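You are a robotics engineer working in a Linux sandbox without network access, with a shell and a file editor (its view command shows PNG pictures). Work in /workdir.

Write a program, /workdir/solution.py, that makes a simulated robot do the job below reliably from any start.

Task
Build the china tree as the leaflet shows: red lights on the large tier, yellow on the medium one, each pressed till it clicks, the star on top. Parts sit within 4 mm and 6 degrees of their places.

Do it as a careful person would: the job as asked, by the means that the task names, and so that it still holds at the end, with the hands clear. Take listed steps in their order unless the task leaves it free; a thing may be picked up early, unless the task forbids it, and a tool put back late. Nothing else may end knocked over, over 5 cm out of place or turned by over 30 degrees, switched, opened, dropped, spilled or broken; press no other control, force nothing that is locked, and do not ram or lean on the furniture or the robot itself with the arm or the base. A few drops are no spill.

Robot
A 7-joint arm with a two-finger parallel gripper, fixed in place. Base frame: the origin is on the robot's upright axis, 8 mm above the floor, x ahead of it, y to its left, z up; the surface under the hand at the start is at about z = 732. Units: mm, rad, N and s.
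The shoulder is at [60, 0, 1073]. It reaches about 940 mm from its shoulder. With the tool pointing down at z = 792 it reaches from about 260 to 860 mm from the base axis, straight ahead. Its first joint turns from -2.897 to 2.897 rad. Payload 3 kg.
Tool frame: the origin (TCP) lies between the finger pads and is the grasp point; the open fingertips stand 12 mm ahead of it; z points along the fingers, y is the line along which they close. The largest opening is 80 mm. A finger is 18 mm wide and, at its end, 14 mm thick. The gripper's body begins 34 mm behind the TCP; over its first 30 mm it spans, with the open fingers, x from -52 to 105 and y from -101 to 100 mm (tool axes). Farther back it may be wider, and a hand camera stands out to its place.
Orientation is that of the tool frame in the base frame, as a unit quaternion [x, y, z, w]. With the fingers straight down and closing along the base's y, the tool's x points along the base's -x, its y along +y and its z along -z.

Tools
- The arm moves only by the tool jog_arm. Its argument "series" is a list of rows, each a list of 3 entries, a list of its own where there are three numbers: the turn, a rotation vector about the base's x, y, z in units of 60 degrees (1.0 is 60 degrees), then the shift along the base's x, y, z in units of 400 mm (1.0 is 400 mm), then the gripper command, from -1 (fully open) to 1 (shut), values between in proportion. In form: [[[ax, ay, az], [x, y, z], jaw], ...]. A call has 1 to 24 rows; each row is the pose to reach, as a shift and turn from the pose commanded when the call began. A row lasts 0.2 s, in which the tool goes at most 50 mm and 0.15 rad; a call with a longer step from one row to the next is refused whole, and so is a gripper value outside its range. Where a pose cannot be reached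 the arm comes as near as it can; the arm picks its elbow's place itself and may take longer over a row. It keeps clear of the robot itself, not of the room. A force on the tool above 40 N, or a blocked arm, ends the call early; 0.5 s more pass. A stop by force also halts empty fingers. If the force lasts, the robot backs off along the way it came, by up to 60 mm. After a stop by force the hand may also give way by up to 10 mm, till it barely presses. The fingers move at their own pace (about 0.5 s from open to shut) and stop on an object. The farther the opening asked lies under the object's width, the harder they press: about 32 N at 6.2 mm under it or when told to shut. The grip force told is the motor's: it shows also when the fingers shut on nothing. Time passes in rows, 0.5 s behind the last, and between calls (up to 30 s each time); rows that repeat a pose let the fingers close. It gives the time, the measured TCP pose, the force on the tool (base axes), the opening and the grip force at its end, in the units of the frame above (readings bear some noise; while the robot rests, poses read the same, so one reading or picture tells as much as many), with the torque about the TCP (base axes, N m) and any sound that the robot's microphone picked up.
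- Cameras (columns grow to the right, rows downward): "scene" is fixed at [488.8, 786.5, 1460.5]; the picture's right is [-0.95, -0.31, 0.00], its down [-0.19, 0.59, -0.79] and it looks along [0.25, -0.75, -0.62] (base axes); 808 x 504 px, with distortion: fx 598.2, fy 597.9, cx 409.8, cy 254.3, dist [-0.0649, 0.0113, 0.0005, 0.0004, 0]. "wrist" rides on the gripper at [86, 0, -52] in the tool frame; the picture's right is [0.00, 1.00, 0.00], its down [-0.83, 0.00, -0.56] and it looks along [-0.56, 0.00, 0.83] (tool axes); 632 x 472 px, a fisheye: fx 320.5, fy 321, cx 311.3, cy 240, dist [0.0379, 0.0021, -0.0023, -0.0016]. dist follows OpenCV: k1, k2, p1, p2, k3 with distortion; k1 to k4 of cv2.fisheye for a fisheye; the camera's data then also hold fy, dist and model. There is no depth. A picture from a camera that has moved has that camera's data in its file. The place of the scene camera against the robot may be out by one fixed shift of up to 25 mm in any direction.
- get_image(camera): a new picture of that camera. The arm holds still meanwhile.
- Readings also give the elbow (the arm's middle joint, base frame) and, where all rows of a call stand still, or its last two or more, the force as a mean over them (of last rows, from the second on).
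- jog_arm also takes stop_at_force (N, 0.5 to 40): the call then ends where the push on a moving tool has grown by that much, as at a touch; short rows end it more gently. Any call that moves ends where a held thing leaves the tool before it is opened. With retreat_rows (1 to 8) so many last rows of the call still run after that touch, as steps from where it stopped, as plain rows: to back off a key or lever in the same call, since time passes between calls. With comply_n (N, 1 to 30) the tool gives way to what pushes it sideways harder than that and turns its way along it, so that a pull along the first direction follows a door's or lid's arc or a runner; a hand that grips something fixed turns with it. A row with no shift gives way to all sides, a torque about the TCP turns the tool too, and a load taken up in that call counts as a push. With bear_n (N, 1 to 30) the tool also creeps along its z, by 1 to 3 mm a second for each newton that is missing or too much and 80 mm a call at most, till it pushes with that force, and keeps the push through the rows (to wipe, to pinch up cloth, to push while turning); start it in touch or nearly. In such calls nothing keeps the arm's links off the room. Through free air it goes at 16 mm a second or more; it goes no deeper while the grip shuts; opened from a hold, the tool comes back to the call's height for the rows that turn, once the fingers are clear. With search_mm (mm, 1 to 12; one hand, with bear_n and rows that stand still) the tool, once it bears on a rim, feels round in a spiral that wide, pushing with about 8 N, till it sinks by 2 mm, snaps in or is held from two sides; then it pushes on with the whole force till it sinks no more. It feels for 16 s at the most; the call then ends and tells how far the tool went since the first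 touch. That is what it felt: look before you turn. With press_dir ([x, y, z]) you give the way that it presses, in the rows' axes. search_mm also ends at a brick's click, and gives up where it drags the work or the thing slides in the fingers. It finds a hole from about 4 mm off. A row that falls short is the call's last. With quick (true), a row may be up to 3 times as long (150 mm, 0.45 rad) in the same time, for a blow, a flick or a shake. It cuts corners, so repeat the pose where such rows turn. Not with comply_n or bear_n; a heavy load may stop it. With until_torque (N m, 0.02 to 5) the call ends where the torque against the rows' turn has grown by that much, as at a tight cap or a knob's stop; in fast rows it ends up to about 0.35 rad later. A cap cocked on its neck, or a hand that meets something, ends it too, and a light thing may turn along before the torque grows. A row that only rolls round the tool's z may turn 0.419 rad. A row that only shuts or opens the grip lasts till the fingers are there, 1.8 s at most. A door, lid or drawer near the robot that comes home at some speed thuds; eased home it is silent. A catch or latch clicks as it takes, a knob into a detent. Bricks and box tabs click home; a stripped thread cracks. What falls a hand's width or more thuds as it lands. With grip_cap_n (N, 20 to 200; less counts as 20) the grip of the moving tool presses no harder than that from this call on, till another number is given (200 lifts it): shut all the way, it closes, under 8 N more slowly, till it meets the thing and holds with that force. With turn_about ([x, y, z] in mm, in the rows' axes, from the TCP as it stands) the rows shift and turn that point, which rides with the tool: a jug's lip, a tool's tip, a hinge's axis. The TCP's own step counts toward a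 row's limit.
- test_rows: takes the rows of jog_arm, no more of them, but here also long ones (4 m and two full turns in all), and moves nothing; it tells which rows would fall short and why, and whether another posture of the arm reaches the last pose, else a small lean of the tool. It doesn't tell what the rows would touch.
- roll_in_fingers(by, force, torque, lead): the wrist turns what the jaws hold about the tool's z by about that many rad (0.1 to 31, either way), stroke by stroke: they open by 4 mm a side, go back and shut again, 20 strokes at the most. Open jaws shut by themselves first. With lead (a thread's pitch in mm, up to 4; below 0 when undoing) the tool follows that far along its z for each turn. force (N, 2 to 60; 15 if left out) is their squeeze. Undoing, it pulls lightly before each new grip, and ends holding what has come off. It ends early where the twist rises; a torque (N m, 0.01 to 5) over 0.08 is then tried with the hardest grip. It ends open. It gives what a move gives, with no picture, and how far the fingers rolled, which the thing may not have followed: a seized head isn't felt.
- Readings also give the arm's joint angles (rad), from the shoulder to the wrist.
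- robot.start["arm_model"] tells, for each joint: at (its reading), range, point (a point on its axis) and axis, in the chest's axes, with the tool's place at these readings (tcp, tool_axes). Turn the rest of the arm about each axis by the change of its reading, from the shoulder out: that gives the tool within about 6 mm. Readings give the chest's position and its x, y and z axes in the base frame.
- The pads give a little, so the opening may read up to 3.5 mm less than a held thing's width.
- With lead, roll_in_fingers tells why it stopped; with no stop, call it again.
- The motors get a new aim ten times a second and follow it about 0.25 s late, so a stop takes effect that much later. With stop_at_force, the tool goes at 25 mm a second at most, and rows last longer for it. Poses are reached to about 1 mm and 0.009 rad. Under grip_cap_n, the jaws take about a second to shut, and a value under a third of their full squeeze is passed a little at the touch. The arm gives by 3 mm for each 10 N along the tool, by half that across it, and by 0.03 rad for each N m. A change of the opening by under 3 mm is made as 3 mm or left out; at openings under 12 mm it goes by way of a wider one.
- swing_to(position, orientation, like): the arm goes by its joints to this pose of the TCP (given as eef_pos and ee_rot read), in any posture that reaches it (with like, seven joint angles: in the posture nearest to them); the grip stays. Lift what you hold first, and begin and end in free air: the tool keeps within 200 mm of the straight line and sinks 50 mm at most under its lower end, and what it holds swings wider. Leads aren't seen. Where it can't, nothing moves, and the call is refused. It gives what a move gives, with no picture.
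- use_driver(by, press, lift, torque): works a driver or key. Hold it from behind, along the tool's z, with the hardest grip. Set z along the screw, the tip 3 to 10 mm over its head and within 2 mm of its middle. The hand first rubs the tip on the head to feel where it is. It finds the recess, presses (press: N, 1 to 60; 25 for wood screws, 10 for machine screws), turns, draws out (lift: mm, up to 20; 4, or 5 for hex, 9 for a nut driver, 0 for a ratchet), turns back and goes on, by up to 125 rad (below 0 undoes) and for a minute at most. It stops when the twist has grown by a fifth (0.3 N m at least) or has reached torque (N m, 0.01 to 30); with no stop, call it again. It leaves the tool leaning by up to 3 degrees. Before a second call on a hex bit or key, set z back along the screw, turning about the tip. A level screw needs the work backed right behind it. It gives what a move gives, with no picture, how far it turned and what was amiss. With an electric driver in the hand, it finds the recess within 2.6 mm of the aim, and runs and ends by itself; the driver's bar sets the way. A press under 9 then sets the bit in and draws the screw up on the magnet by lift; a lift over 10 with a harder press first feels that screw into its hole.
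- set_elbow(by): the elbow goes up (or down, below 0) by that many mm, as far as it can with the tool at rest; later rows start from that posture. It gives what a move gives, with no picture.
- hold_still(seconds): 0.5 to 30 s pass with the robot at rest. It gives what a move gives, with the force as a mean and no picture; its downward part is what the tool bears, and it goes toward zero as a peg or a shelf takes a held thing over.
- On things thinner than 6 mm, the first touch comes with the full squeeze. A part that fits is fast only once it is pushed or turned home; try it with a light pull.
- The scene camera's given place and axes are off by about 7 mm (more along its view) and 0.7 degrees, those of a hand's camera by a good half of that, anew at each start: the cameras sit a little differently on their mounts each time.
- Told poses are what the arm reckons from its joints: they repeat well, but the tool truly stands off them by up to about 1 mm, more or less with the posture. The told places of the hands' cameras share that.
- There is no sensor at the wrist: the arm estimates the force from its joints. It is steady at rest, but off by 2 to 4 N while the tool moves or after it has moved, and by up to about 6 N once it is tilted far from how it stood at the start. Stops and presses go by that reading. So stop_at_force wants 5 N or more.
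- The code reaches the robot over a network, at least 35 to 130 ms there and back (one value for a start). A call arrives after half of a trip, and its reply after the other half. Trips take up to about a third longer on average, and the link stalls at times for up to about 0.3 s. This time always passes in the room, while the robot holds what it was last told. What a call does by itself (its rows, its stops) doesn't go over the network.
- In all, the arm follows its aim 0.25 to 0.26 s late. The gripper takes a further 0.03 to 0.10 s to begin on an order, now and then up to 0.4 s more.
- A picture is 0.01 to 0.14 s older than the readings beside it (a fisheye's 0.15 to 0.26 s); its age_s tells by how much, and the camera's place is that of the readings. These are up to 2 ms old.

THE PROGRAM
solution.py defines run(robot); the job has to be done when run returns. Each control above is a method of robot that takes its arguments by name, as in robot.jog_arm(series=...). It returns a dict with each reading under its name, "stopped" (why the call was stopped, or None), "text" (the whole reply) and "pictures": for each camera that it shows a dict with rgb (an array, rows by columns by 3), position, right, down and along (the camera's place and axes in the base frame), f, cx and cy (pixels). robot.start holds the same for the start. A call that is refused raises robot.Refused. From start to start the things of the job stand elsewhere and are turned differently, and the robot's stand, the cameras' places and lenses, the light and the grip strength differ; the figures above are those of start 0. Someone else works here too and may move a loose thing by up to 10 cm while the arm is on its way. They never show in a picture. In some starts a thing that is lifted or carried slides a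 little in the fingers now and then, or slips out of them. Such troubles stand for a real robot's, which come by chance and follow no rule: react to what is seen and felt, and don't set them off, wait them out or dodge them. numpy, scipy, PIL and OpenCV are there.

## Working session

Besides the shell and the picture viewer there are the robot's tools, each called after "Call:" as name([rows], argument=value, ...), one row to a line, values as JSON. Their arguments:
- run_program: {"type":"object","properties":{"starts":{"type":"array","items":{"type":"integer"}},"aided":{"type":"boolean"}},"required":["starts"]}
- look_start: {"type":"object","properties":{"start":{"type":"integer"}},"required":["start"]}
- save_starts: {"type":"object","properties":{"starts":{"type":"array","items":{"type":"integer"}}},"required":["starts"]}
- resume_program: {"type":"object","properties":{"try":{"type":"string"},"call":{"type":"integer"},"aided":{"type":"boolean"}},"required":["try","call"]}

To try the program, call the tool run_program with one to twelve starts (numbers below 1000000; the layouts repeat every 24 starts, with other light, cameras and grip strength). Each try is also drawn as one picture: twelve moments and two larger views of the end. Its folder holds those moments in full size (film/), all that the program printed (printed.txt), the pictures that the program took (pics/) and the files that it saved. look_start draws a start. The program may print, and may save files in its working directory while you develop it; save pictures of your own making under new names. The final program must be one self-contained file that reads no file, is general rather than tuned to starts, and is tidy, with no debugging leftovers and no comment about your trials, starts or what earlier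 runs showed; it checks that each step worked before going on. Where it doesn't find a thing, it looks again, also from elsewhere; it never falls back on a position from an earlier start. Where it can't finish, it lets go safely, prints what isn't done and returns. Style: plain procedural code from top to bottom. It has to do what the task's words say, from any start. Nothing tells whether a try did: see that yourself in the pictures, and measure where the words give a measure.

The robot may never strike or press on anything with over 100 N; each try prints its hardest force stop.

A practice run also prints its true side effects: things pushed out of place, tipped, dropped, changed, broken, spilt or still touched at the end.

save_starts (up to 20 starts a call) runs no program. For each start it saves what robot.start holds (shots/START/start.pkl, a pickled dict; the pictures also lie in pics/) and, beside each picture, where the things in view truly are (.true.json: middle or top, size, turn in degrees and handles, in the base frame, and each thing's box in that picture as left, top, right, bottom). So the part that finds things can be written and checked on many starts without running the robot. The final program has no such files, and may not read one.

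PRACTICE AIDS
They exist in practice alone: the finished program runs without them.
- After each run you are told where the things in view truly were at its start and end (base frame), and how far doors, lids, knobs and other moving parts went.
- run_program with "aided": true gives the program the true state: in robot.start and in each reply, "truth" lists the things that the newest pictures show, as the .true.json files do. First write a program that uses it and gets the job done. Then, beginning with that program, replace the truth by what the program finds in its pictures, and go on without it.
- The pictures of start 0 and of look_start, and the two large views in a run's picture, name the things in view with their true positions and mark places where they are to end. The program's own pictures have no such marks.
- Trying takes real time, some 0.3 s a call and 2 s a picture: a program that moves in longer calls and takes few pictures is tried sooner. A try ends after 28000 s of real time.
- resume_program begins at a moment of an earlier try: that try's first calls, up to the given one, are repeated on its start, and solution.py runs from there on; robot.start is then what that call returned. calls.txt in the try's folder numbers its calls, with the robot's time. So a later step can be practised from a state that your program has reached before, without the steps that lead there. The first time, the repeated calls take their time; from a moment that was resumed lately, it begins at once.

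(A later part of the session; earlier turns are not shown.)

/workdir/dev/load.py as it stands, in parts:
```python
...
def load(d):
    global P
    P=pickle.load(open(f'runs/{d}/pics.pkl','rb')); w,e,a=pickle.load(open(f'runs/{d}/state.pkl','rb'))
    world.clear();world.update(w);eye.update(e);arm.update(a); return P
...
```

Call:
run_program(starts=[1,2,3,4,5,6], aided=true)

```text
start 1: the program ran to its end; ended at 823 s after 580 calls; force stops 1, the hardest at 40 N; side effects: none; picture: runs/031_start1/film.png
truly, at the start (base frame, mm): china tree plinth middle [473.0, 671.0, 777.0], turned -33.0 degrees; large tree tier middle [248.0, 835.0, 773.0], turned -88.0 degrees; medium tree tier middle [660.0, 583.0, 771.0], turned -36.0 degrees; small tree tier middle [761.0, 325.0, 776.0], turned 84.0 degrees; tree star middle [598.0, 362.0, 774.0], turned -44.0 degrees; red tree light middle [316.0, 493.0, 740.0], turned -167.0 degrees; red tree light middle [405.0, 483.0, 740.0], turned 135.0 degrees; red tree light middle [422.0, 335.0, 740.0], turned 78.0 degrees; red tree light middle [470.0, 372.0, 740.0], turned 48.0 degrees; yellow tree light middle [351.0, 380.0, 740.0], turned -24.0 degrees; yellow tree light middle [327.0, 643.0, 740.0], turned 61.0 degrees; yellow tree light middle [734.0, 489.0, 740.0], turned -126.0 degrees; yellow tree light middle [600.0, 283.0, 740.0], turned 42.0 degrees
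truly, at the end (base frame, mm): large tree tier middle [452.0, 636.0, 807.0], turned 58.0 degrees; medium tree tier middle [452.0, 636.0, 863.0], turned -121.0 degrees; small tree tier middle [453.0, 635.0, 922.0], turned 104.0 degrees; tree star middle [453.0, 635.0, 984.0], turned -31.0 degrees; red tree light middle [538.0, 657.0, 802.0], turned -31.0 degrees; red tree light middle [365.0, 616.0, 801.0], turned -121.0 degrees; red tree light middle [472.0, 550.0, 801.0], turned -70.0 degrees; red tree light middle [432.0, 723.0, 802.0], turned 117.0 degrees; yellow tree light middle [484.0, 688.0, 859.0], turned 69.0 degrees; yellow tree light middle [505.0, 603.0, 859.0], turned -76.0 degrees; yellow tree light middle [420.0, 583.0, 859.0], turned -136.0 degrees; yellow tree light middle [399.0, 668.0, 859.0], turned 162.0 degrees; drilled teak block middle [539.0, 419.0, 744.0], turned -44.0 degrees; china tree leaflet middle [490.0, 1022.0, 866.0], turned -49.0 degrees
the small tier: the hand was held up (stopped in row 1: the force on the tool passed its limit at 40 N (the readings are from after the stop); the commanded pose is now the measured one)
The tree is built.

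start 2: the program ran to its end; ended at 462 s after 308 calls; force stops 0; side effects: ct red3 is still touched; picture: runs/031_start2/film.png
truly, at the start (base frame, mm): china tree plinth middle [244.0, 488.0, 778.0], turned 122.0 degrees; large tree tier middle [150.0, 767.0, 773.0], turned -132.0 degrees; medium tree tier middle [625.0, 656.0, 771.0], turned 137.0 degrees; small tree tier middle [762.0, 350.0, 776.0], turned -72.0 degrees; tree star middle [557.0, 295.0, 775.0], turned -48.0 degrees; red tree light middle [263.0, 284.0, 741.0], turned -73.0 degrees; red tree light middle [313.0, 314.0, 741.0], turned 28.0 degrees; red tree light middle [605.0, 506.0, 741.0], turned 117.0 degrees; red tree light middle [402.0, 538.0, 741.0], turned -47.0 degrees; yellow tree light middle [457.0, 551.0, 741.0], turned 55.0 degrees; yellow tree light middle [614.0, 374.0, 741.0], turned -31.0 degrees; yellow tree light middle [397.0, 328.0, 741.0], turned 89.0 degrees; yellow tree light middle [467.0, 279.0, 741.0], turned -66.0 degrees
truly, at the end (base frame, mm): china tree plinth middle [244.0, 488.0, 778.0], turned 122.0 degrees; large tree tier middle [633.0, 119.0, 773.0], turned 147.0 degrees; medium tree tier middle [625.0, 656.0, 771.0], turned 137.0 degrees; small tree tier middle [762.0, 350.0, 776.0], turned -72.0 degrees; tree star middle [557.0, 295.0, 775.0], turned -48.0 degrees; red tree light middle [605.0, 506.0, 741.0], turned 117.0 degrees; red tree light middle [433.0, 193.0, 741.0], turned 90.0 degrees; yellow tree light middle [457.0, 551.0, 741.0], turned 55.0 degrees; yellow tree light middle [614.0, 374.0, 741.0], turned -31.0 degrees; yellow tree light middle [397.0, 328.0, 741.0], turned 89.0 degrees; yellow tree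 light middle [467.0, 279.0, 741.0], turned -66.0 degrees; drilled teak block middle [503.0, 357.0, 744.0], turned -48.0 degrees
starting red light 3: no room or reach to reach a socket
starting red light 3: no room or reach to reach a socket
starting red light 3: no room or reach to reach a socket
starting red light 3: no room or reach to reach a socket
Not done: starting red light 3, starting red light 4, clearing round the plinth, the plinth, the large tier, clicking the red lights, starting yellow light 1, starting yellow light 2, starting yellow light 3, starting yellow light 4, the medium tier, clicking the yellow lights, the small tier, the star

start 3: the program ran to its end; ended at 573 s after 380 calls; force stops 0; side effects: ct red0 is still touched; picture: runs/031_start3/film.png
truly, at the start (base frame, mm): china tree plinth middle [291.0, 582.0, 777.0], turned 155.0 degrees; large tree tier middle [118.0, 803.0, 772.0], turned -54.0 degrees; medium tree tier middle [545.0, 548.0, 770.0], turned -35.0 degrees; small tree tier middle [619.0, 407.0, 775.0], turned -40.0 degrees; tree star middle [520.0, 347.0, 774.0], turned -40.0 degrees; red tree light middle [371.0, 686.0, 739.0], turned 154.0 degrees; red tree light middle [345.0, 272.0, 739.0], turned 84.0 degrees; red tree light middle [728.0, 459.0, 739.0], turned -119.0 degrees; yellow tree light middle [382.0, 337.0, 739.0], turned 48.0 degrees; yellow tree light middle [460.0, 728.0, 739.0], turned -66.0 degrees; yellow tree light middle [405.0, 757.0, 739.0], turned -156.0 degrees; yellow tree light middle [706.0, 325.0, 739.0], turned 60.0 degrees; drilled teak block middle [457.0, 400.0, 743.0], turned -40.0 degrees
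truly, at the end (base frame, mm): china tree plinth middle [291.0, 582.0, 777.0], turned 155.0 degrees; large tree tier middle [609.0, 182.0, 772.0], turned -118.0 degrees; medium tree tier middle [545.0, 548.0, 770.0], turned -35.0 degrees; small tree tier middle [619.0, 407.0, 775.0], turned -40.0 degrees; tree star middle [520.0, 347.0, 774.0], turned -40.0 degrees; red tree light middle [433.0, 206.0, 740.0], turned -150.0 degrees; red tree light middle [523.0, 156.0, 771.0], turned -82.0 degrees; red tree light middle [634.0, 97.0, 771.0], turned -27.0 degrees; red tree light middle [694.0, 208.0, 771.0], turned 18.0 degrees; yellow tree light middle [382.0, 337.0, 739.0], turned 48.0 degrees; yellow tree light middle [460.0, 728.0, 739.0], turned -66.0 degrees; yellow tree light middle [405.0, 757.0, 739.0], turned -156.0 degrees; yellow tree light middle [706.0, 325.0, 739.0], turned 60.0 degrees; drilled teak block middle [457.0, 400.0, 743.0], turned -40.0 degrees
starting red light 4: no room or reach to reach a socket
starting red light 4: no room or reach to reach a socket
starting red light 4: no room or reach to reach a socket
starting red light 4: no room or reach to reach a socket
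Not done: starting red light 4, clearing round the plinth, the plinth, the large tier, clicking the red lights, starting yellow light 1, starting yellow light 2, starting yellow light 3, starting yellow light 4, the medium tier, clicking the yellow lights, the small tier, the star

start 4: the program ran to its end; ended at 109 s after 84 calls; force stops 0; side effects: none; picture: runs/031_start4/film.png
truly, at the start (base frame, mm): china tree plinth middle [705.0, 135.0, 778.0], turned 174.0 degrees; large tree tier middle [679.0, 463.0, 774.0], turned 50.0 degrees; medium tree tier middle [707.0, -97.0, 772.0], turned 84.0 degrees; small tree tier middle [713.0, -255.0, 777.0], turned -95.0 degrees; tree star middle [554.0, -169.0, 775.0], turned -94.0 degrees; red tree light middle [419.0, -136.0, 741.0], turned 170.0 degrees; red tree light middle [541.0, 180.0, 741.0], turned -87.0 degrees; red tree light middle [574.0, -272.0, 741.0], turned 85.0 degrees; red tree light middle [626.0, -276.0, 741.0], turned -60.0 degrees; yellow tree light middle [799.0, 19.0, 741.0], turned 41.0 degrees; yellow tree light middle [485.0, -266.0, 741.0], turned -123.0 degrees; yellow tree light middle [368.0, 20.0, 741.0], turned 0.0 degrees; yellow tree light middle [574.0, 147.0, 741.0], turned -83.0 degrees
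truly, at the end (base frame, mm): china tree plinth middle [705.0, 135.0, 778.0], turned 174.0 degrees; large tree tier middle [679.0, 463.0, 774.0], turned 50.0 degrees; medium tree tier middle [707.0, -97.0, 772.0], turned 84.0 degrees; small tree tier middle [713.0, -255.0, 777.0], turned -95.0 degrees; tree star middle [554.0, -169.0, 775.0], turned -94.0 degrees; red tree light middle [419.0, -136.0, 741.0], turned 170.0 degrees; red tree light middle [541.0, 180.0, 741.0], turned -87.0 degrees; red tree light middle [574.0, -272.0, 741.0], turned 85.0 degrees; red tree light middle [626.0, -276.0, 741.0], turned -60.0 degrees; yellow tree light middle [799.0, 19.0, 741.0], turned 41.0 degrees; yellow tree light middle [485.0, -266.0, 741.0], turned -123.0 degrees; yellow tree light middle [368.0, 20.0, 741.0], turned 0.0 degrees; yellow tree light middle [574.0, 147.0, 741.0], turned -83.0 degrees; drilled teak block middle [560.0, -87.0, 745.0], turned -94.0 degrees
finding the parts: no room or reach to feel the table
finding the parts: no room or reach to feel the table
finding the parts: no room or reach to feel the table
finding the parts: no room or reach to feel the table
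Not done: finding the parts, starting red light 1, starting red light 2, starting red light 3, starting red light 4, clearing round the plinth, the plinth, the large tier, clicking the red lights, starting yellow light 1, starting yellow light 2, starting yellow light 3, starting yellow light 4, the medium tier, clicking the yellow lights, the small tier, the star

start 5: the program ran to its end; ended at 883 s after 613 calls; force stops 2, the hardest at 40 N; side effects: none; picture: runs/031_start5/film.png
truly, at the start (base frame, mm): china tree plinth middle [460.0, 524.0, 792.0], turned -52.0 degrees; large tree tier middle [213.0, 644.0, 787.0], turned -121.0 degrees; medium tree tier middle [655.0, 419.0, 785.0], turned -48.0 degrees; small tree tier middle [786.0, 325.0, 790.0], turned 33.0 degrees; tree star middle [572.0, 239.0, 789.0], turned -52.0 degrees; red tree light middle [404.0, 384.0, 755.0], turned 2.0 degrees; red tree light middle [593.0, 321.0, 755.0], turned -61.0 degrees; red tree light middle [620.0, 199.0, 755.0], turned 20.0 degrees; red tree light middle [303.0, 362.0, 755.0], turned -42.0 degrees; yellow tree light middle [617.0, 641.0, 755.0], turned -131.0 degrees; yellow tree light middle [406.0, 667.0, 755.0], turned 117.0 degrees; yellow tree light middle [280.0, 430.0, 755.0], turned -101.0 degrees; yellow tree light middle [356.0, 438.0, 755.0], turned 26.0 degrees
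truly, at the end (base frame, mm): large tree tier middle [460.0, 523.0, 821.0], turned 143.0 degrees; medium tree tier middle [460.0, 523.0, 877.0], turned -37.0 degrees; small tree tier middle [461.0, 523.0, 936.0], turned 53.0 degrees; tree star middle [461.0, 522.0, 999.0], turned -38.0 degrees; red tree light middle [548.0, 536.0, 816.0], turned 22.0 degrees; red tree light middle [447.0, 611.0, 816.0], turned 111.0 degrees; red tree light middle [372.0, 510.0, 816.0], turned -145.0 degrees; red tree light middle [473.0, 435.0, 816.0], turned -108.0 degrees; yellow tree light middle [510.0, 486.0, 874.0], turned 7.0 degrees; yellow tree light middle [497.0, 573.0, 874.0], turned 99.0 degrees; yellow tree light middle [410.0, 560.0, 874.0], turned 67.0 degrees; yellow tree light middle [423.0, 473.0, 874.0], turned -143.0 degrees; drilled teak block middle [521.0, 303.0, 758.0], turned -52.0 degrees
the small tier: the hand was held up (stopped in row 1: the force on the tool passed its limit at 40 N (the readings are from after the stop); the commanded pose is now the measured one)
the small tier: the hand was held up (stopped in row 1: the force on the tool passed its limit at 40 N (the readings are from after the stop); the commanded pose is now the measured one)
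The tree is built.

start 6: the program ran to its end; ended at 767 s after 527 calls; force stops 0; side effects: none; picture: runs/031_start6/film.png
truly, at the start (base frame, mm): china tree plinth middle [697.0, 268.0, 792.0], turned -85.0 degrees; large tree tier middle [634.0, 538.0, 787.0], turned 114.0 degrees; medium tree tier middle [788.0, 3.0, 785.0], turned 179.0 degrees; small tree tier middle [576.0, -219.0, 790.0], turned -11.0 degrees; tree star middle [566.0, -66.0, 788.0], turned -90.0 degrees; red tree light middle [521.0, 155.0, 754.0], turned 16.0 degrees; red tree light middle [554.0, 265.0, 754.0], turned 114.0 degrees; red tree light middle [551.0, 218.0, 754.0], turned 172.0 degrees; red tree light middle [702.0, -150.0, 754.0], turned 37.0 degrees; yellow tree light middle [396.0, 96.0, 754.0], turned -27.0 degrees; yellow tree light middle [748.0, -126.0, 754.0], turned -79.0 degrees; yellow tree light middle [792.0, 128.0, 754.0], turned -42.0 degrees; yellow tree light middle [711.0, -178.0, 754.0], turned -82.0 degrees; drilled teak block middle [567.0, 16.0, 758.0], turned -90.0 degrees
truly, at the end (base frame, mm): china tree plinth middle [697.0, 268.0, 792.0], turned -85.0 degrees; large tree tier middle [697.0, 268.0, 821.0], turned 23.0 degrees; medium tree tier middle [696.0, 269.0, 877.0], turned -157.0 degrees; small tree tier middle [696.0, 268.0, 936.0], turned 23.0 degrees; tree star middle [696.0, 267.0, 998.0], turned -67.0 degrees; red tree light middle [614.0, 302.0, 815.0], turned 143.0 degrees; red tree light middle [779.0, 235.0, 815.0], turned -51.0 degrees; red tree light middle [663.0, 186.0, 815.0], turned -111.0 degrees; red tree light middle [731.0, 351.0, 815.0], turned -38.0 degrees; yellow tree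 light middle [753.0, 293.0, 873.0], turned 24.0 degrees; yellow tree light middle [672.0, 326.0, 873.0], turned 129.0 degrees; yellow tree light middle [720.0, 211.0, 873.0], turned -111.0 degrees; yellow tree light middle [639.0, 245.0, 873.0], turned -112.0 degrees; china tree leaflet middle [928.0, 444.0, 881.0], turned -100.0 degrees; drilled teak block middle [567.0, 16.0, 758.0], turned -90.0 degrees
The tree is built.
```

```bash
cd /workdir && for s in 1 5; do grep -B9 -A1 'passed its limit' runs/031_start$s/log.txt | grep -v -e ' pic ' | sed 's/  */ /g' | cut -c1-170| head -12; echo; done; for s in 2 3; do grep -B6 -m1 'reach a socket' runs/031_start$s/log.txt | grep -v -e ' pic ' | sed 's/  */ /g' | cut -c1-170; echo; done; for s in 1 2 3 5 6; do echo $s; grep -e '~~' runs/031_start$s/log.txt | grep -v -e '-[456]\.\] ' | sed 's/  */ /g' | cut -c1-130; done
```

```text
 513 seat_tier small
 515 travel pose[391.7 635.5 974.5] q[ 1.2 0.5 -0. 1.6 -0.4 0.9 -1.7] c0.4 -> None 
 517 measure medium@[451.8 635.5 824.9]/-31.2/0.1 -> 0.29 q0.88 true[0.1 0.5 1.1] y-121.0 t0
 518 travel pose[762.2 321.6 809.3] q[ 0.5 0.9 -0. 1.3 -0.1 0.9 -2.3] c0.9 -> None 
 520 measure small@[761. 324.7 733.3]/39.5/0.3 -> 3.55 q1.00 true[-0.2 0.3 0.7] y84.0 t0
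 522 feel_down 809.04 0 -> -0.44 
 523 * None stopped in row 1: the force on [761.5, 326.1, 812.6] [0.3, 2.1, 0.0] 20.8 sma776/0
 523 !! grasp small@[761. 324.7 733.3]/39.5/0.3 [761. 324.7 809. ] 40 20 Trouble('the hand was held up (stopped in row 1: the force on the tool passed its limit at 40 N (
 523 put_away 

 519 seat_tier small
 521 travel pose[408.9 493. 989.1] q[ 1. 0.1 -0. 2.2 -0.4 0.4 -2.4] c0.5 -> None 
 523 measure medium@[461.1 522.9 839.6]/52.4/0.2 -> 0.24 q0.88 true[-1.1 0.2 0.4] y-37.0 t0
 524 travel pose[785.8 325.1 824.8] q[ 0.5 0.9 -0. 1.3 -0.2 0.8 -2.4] c1.5 -> None 
 526 measure small@[786.7 325. 748. ]/32.5/0.5 -> 1.73 q1.00 true[-1. 0.2 -0. ] y33.0 t0
 528 feel_down 824.42 0 -> 0.08 
 529 * None stopped in row 1: the force on [786.5, 325.7, 828.2] [0.0, 1.6, 1.1] 21.5 sma791/0
 529 !! grasp small@[786.7 325. 748. ]/32.5/0.5 [786.7 325. 824.4] 40 20 Trouble('the hand was held up (stopped in row 1: the force on the tool passed its limit at 40 N (
 529 put_away 
--
 548 seat_tier small
 549 travel pose[408.9 492.8 989.2] q[ 1. 0.1 -0. 2.2 -0.4 0.4 -2.4] c0.5 -> None 

 150 travel pose[438.4 193.4 749.3] q[0.3 0.5 0. 2. 0.3 1.4 0.2] c1.2 -> None 
 152 refind red@[426.2 197.2 740.7]/0.0/90.0 -> True q0.90 true[ 0.3 1.8 -0.7] y90.0 t90
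 154 feel_down 749.28 3 -> 0.32 
 156 grasp red@[426.2 197.2 740.7]/0.0/90.0 [439.2 197.2 749.3] 22 12.40 -> True 
 156 start_in_socket red@[426.2 197.2 741. ]/0.0/90.0 large@[633.5 118.4 734.5]/-78.3/0.0
 156 !! start_in_socket red@[426.2 197.2 741. ]/0.0/90.0 large@[633.5 118.4 734.5]/-78.3/0.0 Trouble('no room or reach to reach a socket')

 227 travel pose[426.6 208.5 748.3] q[ 0.8 0.3 -0.1 2.4 -1. 1. -0.5] c0.2 -> None 
 229 refind red@[433.1 197.3 739.7]/120.0/90.0 -> True q0.88 true[ 0.1 0.4 -0.7] y-150.0 t90
 231 feel_down 748.31 3 -> -0.11 
 233 grasp red@[433.1 197.3 739.7]/120.0/90.0 [426.6 208.5 748.3] 22 12.40 -> True 
 233 start_in_socket red@[433.1 197.3 739.6]/120.0/90.0 large@[608.8 181.1 733.5]/18.3/0.0
 233 !! start_in_socket red@[433.1 197.3 739.6]/120.0/90.0 large@[608.8 181.1 733.5]/18.3/0.0 Trouble('no room or reach to reach a socket')

1
 146 ~~ moved jog_arm red tr [411.0, 312.0, 740.0] [ 3. -4. 0.] -8.0 90 tcp [409.1, 311.1, 747.0] 23.0
 193 ~~ moved jog_arm yellow [410.0, 312.0, 740.0] [-3. 4. 0.] 19.0 90 tcp [409.0, 311.8, 746.9] 23.0
 237 ~~ moved jog_arm red tr [538.0, 657.0, 806.0] [-1. 0. 3.] 0.0 1 tcp [387.4, 622.9, 834.0] 39.0
 238 ~~ moved jog_arm red tr [537.0, 657.0, 809.0] [ 2. 1. -3.] 0.0 1 tcp [391.2, 623.7, 838.9] 38.7
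 249 ~~ moved jog_arm red tr [431.0, 724.0, 806.0] [ 1. -1. 3.] 0.0 4 tcp [466.7, 573.9, 834.2] 38.7
 250 ~~ moved jog_arm red tr [432.0, 723.0, 809.0] [-1. 1. -3.] 0.0 3 tcp [465.7, 577.2, 839.1] 39.0
 261 ~~ moved jog_arm red tr [364.0, 617.0, 801.0] [2. 0. 5.] 0.0 2 tcp [513.9, 650.5, 835.9] 39.0
 262 ~~ moved jog_arm red tr [538.0, 657.0, 803.0] [-1. -1. 3.] 0.0 2 tcp [511.5, 648.5, 838.9] 38.7
 263 ~~ moved jog_arm red tr [537.0, 656.0, 806.0] [ 1. 0. -3.] 0.0 1 tcp [513.7, 649.5, 835.7] 39.0
 263 ~~ moved jog_arm red tr [364.0, 617.0, 801.0] [1. 0. 5.] 0.0 2 tcp [513.7, 649.5, 835.7] 39.0
 277 ~~ moved jog_arm red tr [470.0, 550.0, 801.0] [1. 1. 4.] 1.0 1 tcp [436.1, 697.8, 835.8] 38.4
 277 ~~ moved jog_arm red tr [431.0, 723.0, 806.0] [ 0. -1. -3.] 1.0 4 tcp [436.1, 697.8, 835.8] 38.4
 372 ~~ moved jog_arm yellow [437.0, 286.0, 740.0] [3. 4. 0.] -1.0 90 tcp [438.3, 285.3, 749.6] 22.4
 418 ~~ moved jog_arm yellow [461.0, 262.0, 740.0] [ 4. -2. 0.] -3.0 90 tcp [459.7, 260.6, 746.9] 23.0
 445 ~~ moved hold_still yellow [614.0, 124.0, 772.0] [-1. 0. 0.] -1.0 8 tcp [543.6, 180.6, 775.8] 10.6
 487 ~~ moved jog_arm yellow [419.0, 582.0, 863.0] [1. 2. 4.] 0.0 2 tcp [461.7, 649.9, 893.3] 79.4
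 488 ~~ moved jog_arm yellow [420.0, 584.0, 867.0] [ 0. -2. -3.] 1.0 0 tcp [460.2, 647.5, 893.5] 79.4
 490 ~~ moved jog_arm yellow [485.0, 687.0, 862.0] [-1. 0. 2.] 0.0 3 tcp [460.1, 647.1, 893.8] 79.0
 490 ~~ moved jog_arm yellow [421.0, 583.0, 866.0] [-1. -1. -3.] 0.0 0 tcp [460.1, 647.1, 893.8] 79.0
2
 146 ~~ moved jog_arm red tr [435.0, 194.0, 741.0] [ 0. 5. -1.] 1.0 90 tcp [433.0, 193.7, 748.1] 23.0
3
 107 ~~ moved jog_arm red tr [434.0, 206.0, 739.0] [4. 2. 0.] -29.0 90 tcp [434.8, 205.9, 748.3] 47.8
 164 ~~ moved jog_arm red tr [384.0, 256.0, 739.0] [ 0. -5. 0.] -2.0 90 tcp [384.0, 256.3, 749.3] 22.9
 220 ~~ moved jog_arm red tr [433.0, 208.0, 739.0] [-4. -3. 0.] -1.0 90 tcp [436.0, 203.9, 749.1] 22.9
5
 89 ~~ moved jog_arm red tr [636.0, 94.0, 755.0] [-2. -4. -1.] -9.0 90 tcp [634.8, 94.4, 761.6] 23.2
 159 ~~ moved jog_arm red tr [661.0, 94.0, 755.0] [-4. -2. -1.] 7.0 90 tcp [660.9, 95.2, 760.6] 23.2
 205 ~~ moved jog_arm yellow [711.0, 145.0, 755.0] [ 5. 0. -1.] 179.0 90 tcp [711.6, 143.2, 763.0] 23.2
 221 ~~ moved jog_arm yellow [636.0, 69.0, 755.0] [ 2. 4. -1.] 3.0 90 tcp [635.3, 69.1, 761.7] 23.2
 238 ~~ moved jog_arm yellow [686.0, 19.0, 755.0] [ 3. -3. -1.] 0.0 90 tcp [684.5, 16.5, 761.8] 23.2
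 272 ~~ moved jog_arm red tr [447.0, 612.0, 821.0] [ 0. -1. 3.] 0.0 2 tcp [470.2, 458.5, 848.8] 39.2
 273 ~~ moved jog_arm red tr [447.0, 611.0, 824.0] [ 0. 1. -3.] 0.0 3 tcp [469.9, 461.6, 853.8] 39.2
 406 ~~ moved jog_arm yellow [197.0, 505.0, 786.0] [-1. -3. 0.] 0.0 1 tcp [127.7, 442.7, 792.5] 11.0
 426 ~~ moved jog_arm yellow [711.0, 144.0, 755.0] [-5. -3. -1.] 14.0 90 tcp [711.5, 142.1, 761.4] 23.2
6
 114 ~~ moved jog_arm red tr [437.0, 245.0, 754.0] [5. 0. 0.] -1.0 90 tcp [437.8, 247.6, 761.2] 23.2
 203 ~~ moved jog_arm yellow [737.0, -230.0, 754.0] [ 4. -3. 0.] -12.0 90 tcp [738.0, -228.8, 761.3] 23.2
 260 ~~ moved jog_arm red tr [779.0, 233.0, 815.0] [0. 1. 3.] 1.0 1 tcp [637.0, 293.3, 848.5] 39.3
 261 ~~ moved jog_arm red tr [614.0, 302.0, 814.0] [1. 0. 1.] 0.0 2 tcp [640.1, 291.6, 854.0] 39.5
 261 ~~ moved jog_arm red tr [779.0, 234.0, 818.0] [ 1. 0. -3.] 0.0 0 tcp [640.1, 291.6, 854.0] 39.5
 273 ~~ moved jog_arm red tr [731.0, 350.0, 818.0] [ 0. 1. -3.] 0.0 0 tcp [674.2, 210.5, 853.6] 39.5
 400 ~~ moved jog_arm yellow [738.0, -4.0, 754.0] [-5. 0. 0.] -356.0 90 tcp [737.9, -3.0, 761.3] 23.2
```

```bash
cd /workdir && ./lg 031_start2 30 175 'feel_down\|refind\|grasp\|find_loose' | cut -c1-150; ./lg 031_start4 0 30 | cut -c1-150
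```

```text
 30 measure block@[498.8 353.5 735. ]/-48.6/0.0 -> 1.11 q1.00 true[ 4.2 3.5 -1. ] y-48.0 t0
 33 measure block@[498.6 360.7 735.6]/-48.6/0.0 -> 7.16 q0.91 true[ 4.4 -3.7 -1.6] y-48.0 t0
 36 measure block@[505.3 358.6 735.8]/-48.6/0.0 -> 6.99 q0.98 true[-2.3 -1.6 -1.8] y-48.0 t0
 36 == step 2 starting red light 1
 36 bring_to_hand large@[148.5 767.4 734.5]/0.0/0.0
 39 measure large@[150.2 766.4 734. ]/2.3/0.1 -> 3.83 q0.92 true[-0.2 0.6 0. ] y-132.0 t0
 49 take_lying red@[256.7 293.7 740.7]/-76.0/90.0
 57 start_in_socket red@[259.7 292.9 740.7]/-76.0/90.0 large@[633.5 118.4 734.5]/-78.3/0.0
 61 measure large@[634.5 118.2 734.5]/-78.3/0.0 -> 1.00 q0.86 true[-0.5 0.8 -0.5] y148.0 t0
 61 check_held red@[651.1 31.1 860. ]/146.5/0.2 -> 0.65 q0.51 true[-0.1 -0.1 -0.5] y-33.0 t2
 70 * None [660.1, 25.4, 776.3] [2.5, -0.7, 11.9] 10.8 red772/2
 72 push 0.0/2 0.9/4 1.4/6 2.8/8 3.4/9 4.2/11 4.4/12 4.2/6 
 73 stem_showing red@[650.8 30.6 764.3]/146.5/0.2 -> 5.00 q0.51 true[ 0.2 0.4 -0.8] y-34.0 t2
 75 == step 3 starting red light 2
 75 bring_to_hand large@[634.5 118.2 734.5]/-78.3/0.0
 80 measure large@[633.2 118.2 734. ]/-79.2/0.2 -> 1.94 q0.91 true[-0.3 -0.3 -0. ] y147.0 t0
 89 take_lying red@[300.8 310. 740.7]/28.0/90.0
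 101 start_in_socket red@[305.3 308.5 740.8]/28.0/90.0 large@[633.5 118.4 734.5]/-78.3/0.0
 105 measure large@[633.2 118.4 734.5]/-78.4/0.0 -> 0.38 q0.93 true[ 0.8 -0.4 -0.5] y147.0 t0
 105 check_held red@[547.2 101.5 859.5]/41.9/0.1 -> 0.19 q0.49 true[-0.2 -0.6 0. ] y-138.0 t0
 115 push 0.1/1 0.6/3 1.8/3 3.8/5 4.3/6 4.9/6 4.9/1 
 116 stem_showing red@[543.9 100.1 763.6]/41.8/0.4 -> 4.00 q0.49 true[ 0.2 -0.1 -0.1] y-139.0 t2
 118 == step 4 starting red light 3
 118 bring_to_hand large@[633.2 118.4 734.5]/-78.4/0.0
 123 measure large@[630.8 118.3 734.1]/-78.8/0.3 -> 2.69 q0.90 true[ 0.1 -0.5 -0.1] y147.0 t0
 132 take_lying red@[394.9 544.5 740.7]/-48.0/90.0
 132 move_aside red@[394.9 544.5 740.7]/-48.0/90.0
 140 lay_down red@[395.6 545.3 740.9]/-48.0/90.0
 146 ~~ moved jog_arm red tr [435.0, 194.0, 741.0] [ 0. 5. -1.] 1.0 90 tcp [433.0, 193.7, 748.1] 23.0
 156 start_in_socket red@[426.2 197.2 741. ]/0.0/90.0 large@[633.5 118.4 734.5]/-78.3/0.0
 156 !! start_in_socket red@[426.2 197.2 741. ]/0.0/90.0 large@[633.5 118.4 734.5]/-78.3/0.0 Trouble('no room or reach to reach a socket')
 156 lay_down red@[426.2 197.2 741. ]/0.0/90.0
 162 survey 
 0 == step 1 finding the parts
 0 survey 
 18 calibrate 
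 21 measure block@[559.7 -87.5 734.8]/-94.3/0.0 -> 1.16 q1.00 true[0.3 0.5 0.2] y-94.0 t0
 21 !! calibrate Trouble('no room or reach to feel the table')
 21 survey 
```

```bash
cd /workdir && ls dev shots | tr '\n' ' '; python - <<'E'
import json,glob
T=json.load(open(glob.glob('shots/16/pics/*scene*.true.json')[0]))
T=T if isinstance(T,list) else T['things']
for t in T:
    if 'leaflet' in t['name'] or 'star' in t['name'] or 'red' in t['name']: print(t)
E
```

```text
dev: ba0.py base.py col.py debug.py e0.py e1.py ed.py geo0.py geo1.py h0.npy kin.py load.py sheet.py sheetp.py tv.py  shots: 0 1 10 11 12 13 14 15 16 17 18 19 2 20 21 22 23 3 4 5 6 7 8 9 {'name': 'tree star', 'centre': [566.0, -223.0, 780.0], 'size': [49.0, 12.0, 67.0], 'yaw': -96.0, 'tilt': 0, 'foot_top_z': [747.0, 814.0], 'box': [491, 337, 512, 354]}
{'name': 'red tree light', 'centre': [371.0, -100.0, 746.0], 'size': [12.0, 12.0, 37.0], 'yaw': 52.0, 'tilt': 90, 'foot_top_z': [740.0, 752.0], 'box': [401, 401, 410, 417]}
{'name': 'red tree light', 'centre': [719.0, 155.0, 746.0], 'size': [12.0, 12.0, 37.0], 'yaw': -87.0, 'tilt': 90, 'foot_top_z': [740.0, 752.0], 'box': [367, 229, 381, 236]}
{'name': 'red tree light', 'centre': [616.0, -12.0, 746.0], 'size': [12.0, 12.0, 37.0], 'yaw': 56.0, 'tilt': 90, 'foot_top_z': [737.0, 755.0], 'box': [411, 291, 427, 299]}
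{'name': 'red tree light', 'centre': [861.0, -52.0, 746.0], 'size': [12.0, 12.0, 37.0], 'yaw': -81.0, 'tilt': 90, 'foot_top_z': [740.0, 752.0], 'box': [471, 217, 487, 223]}
```

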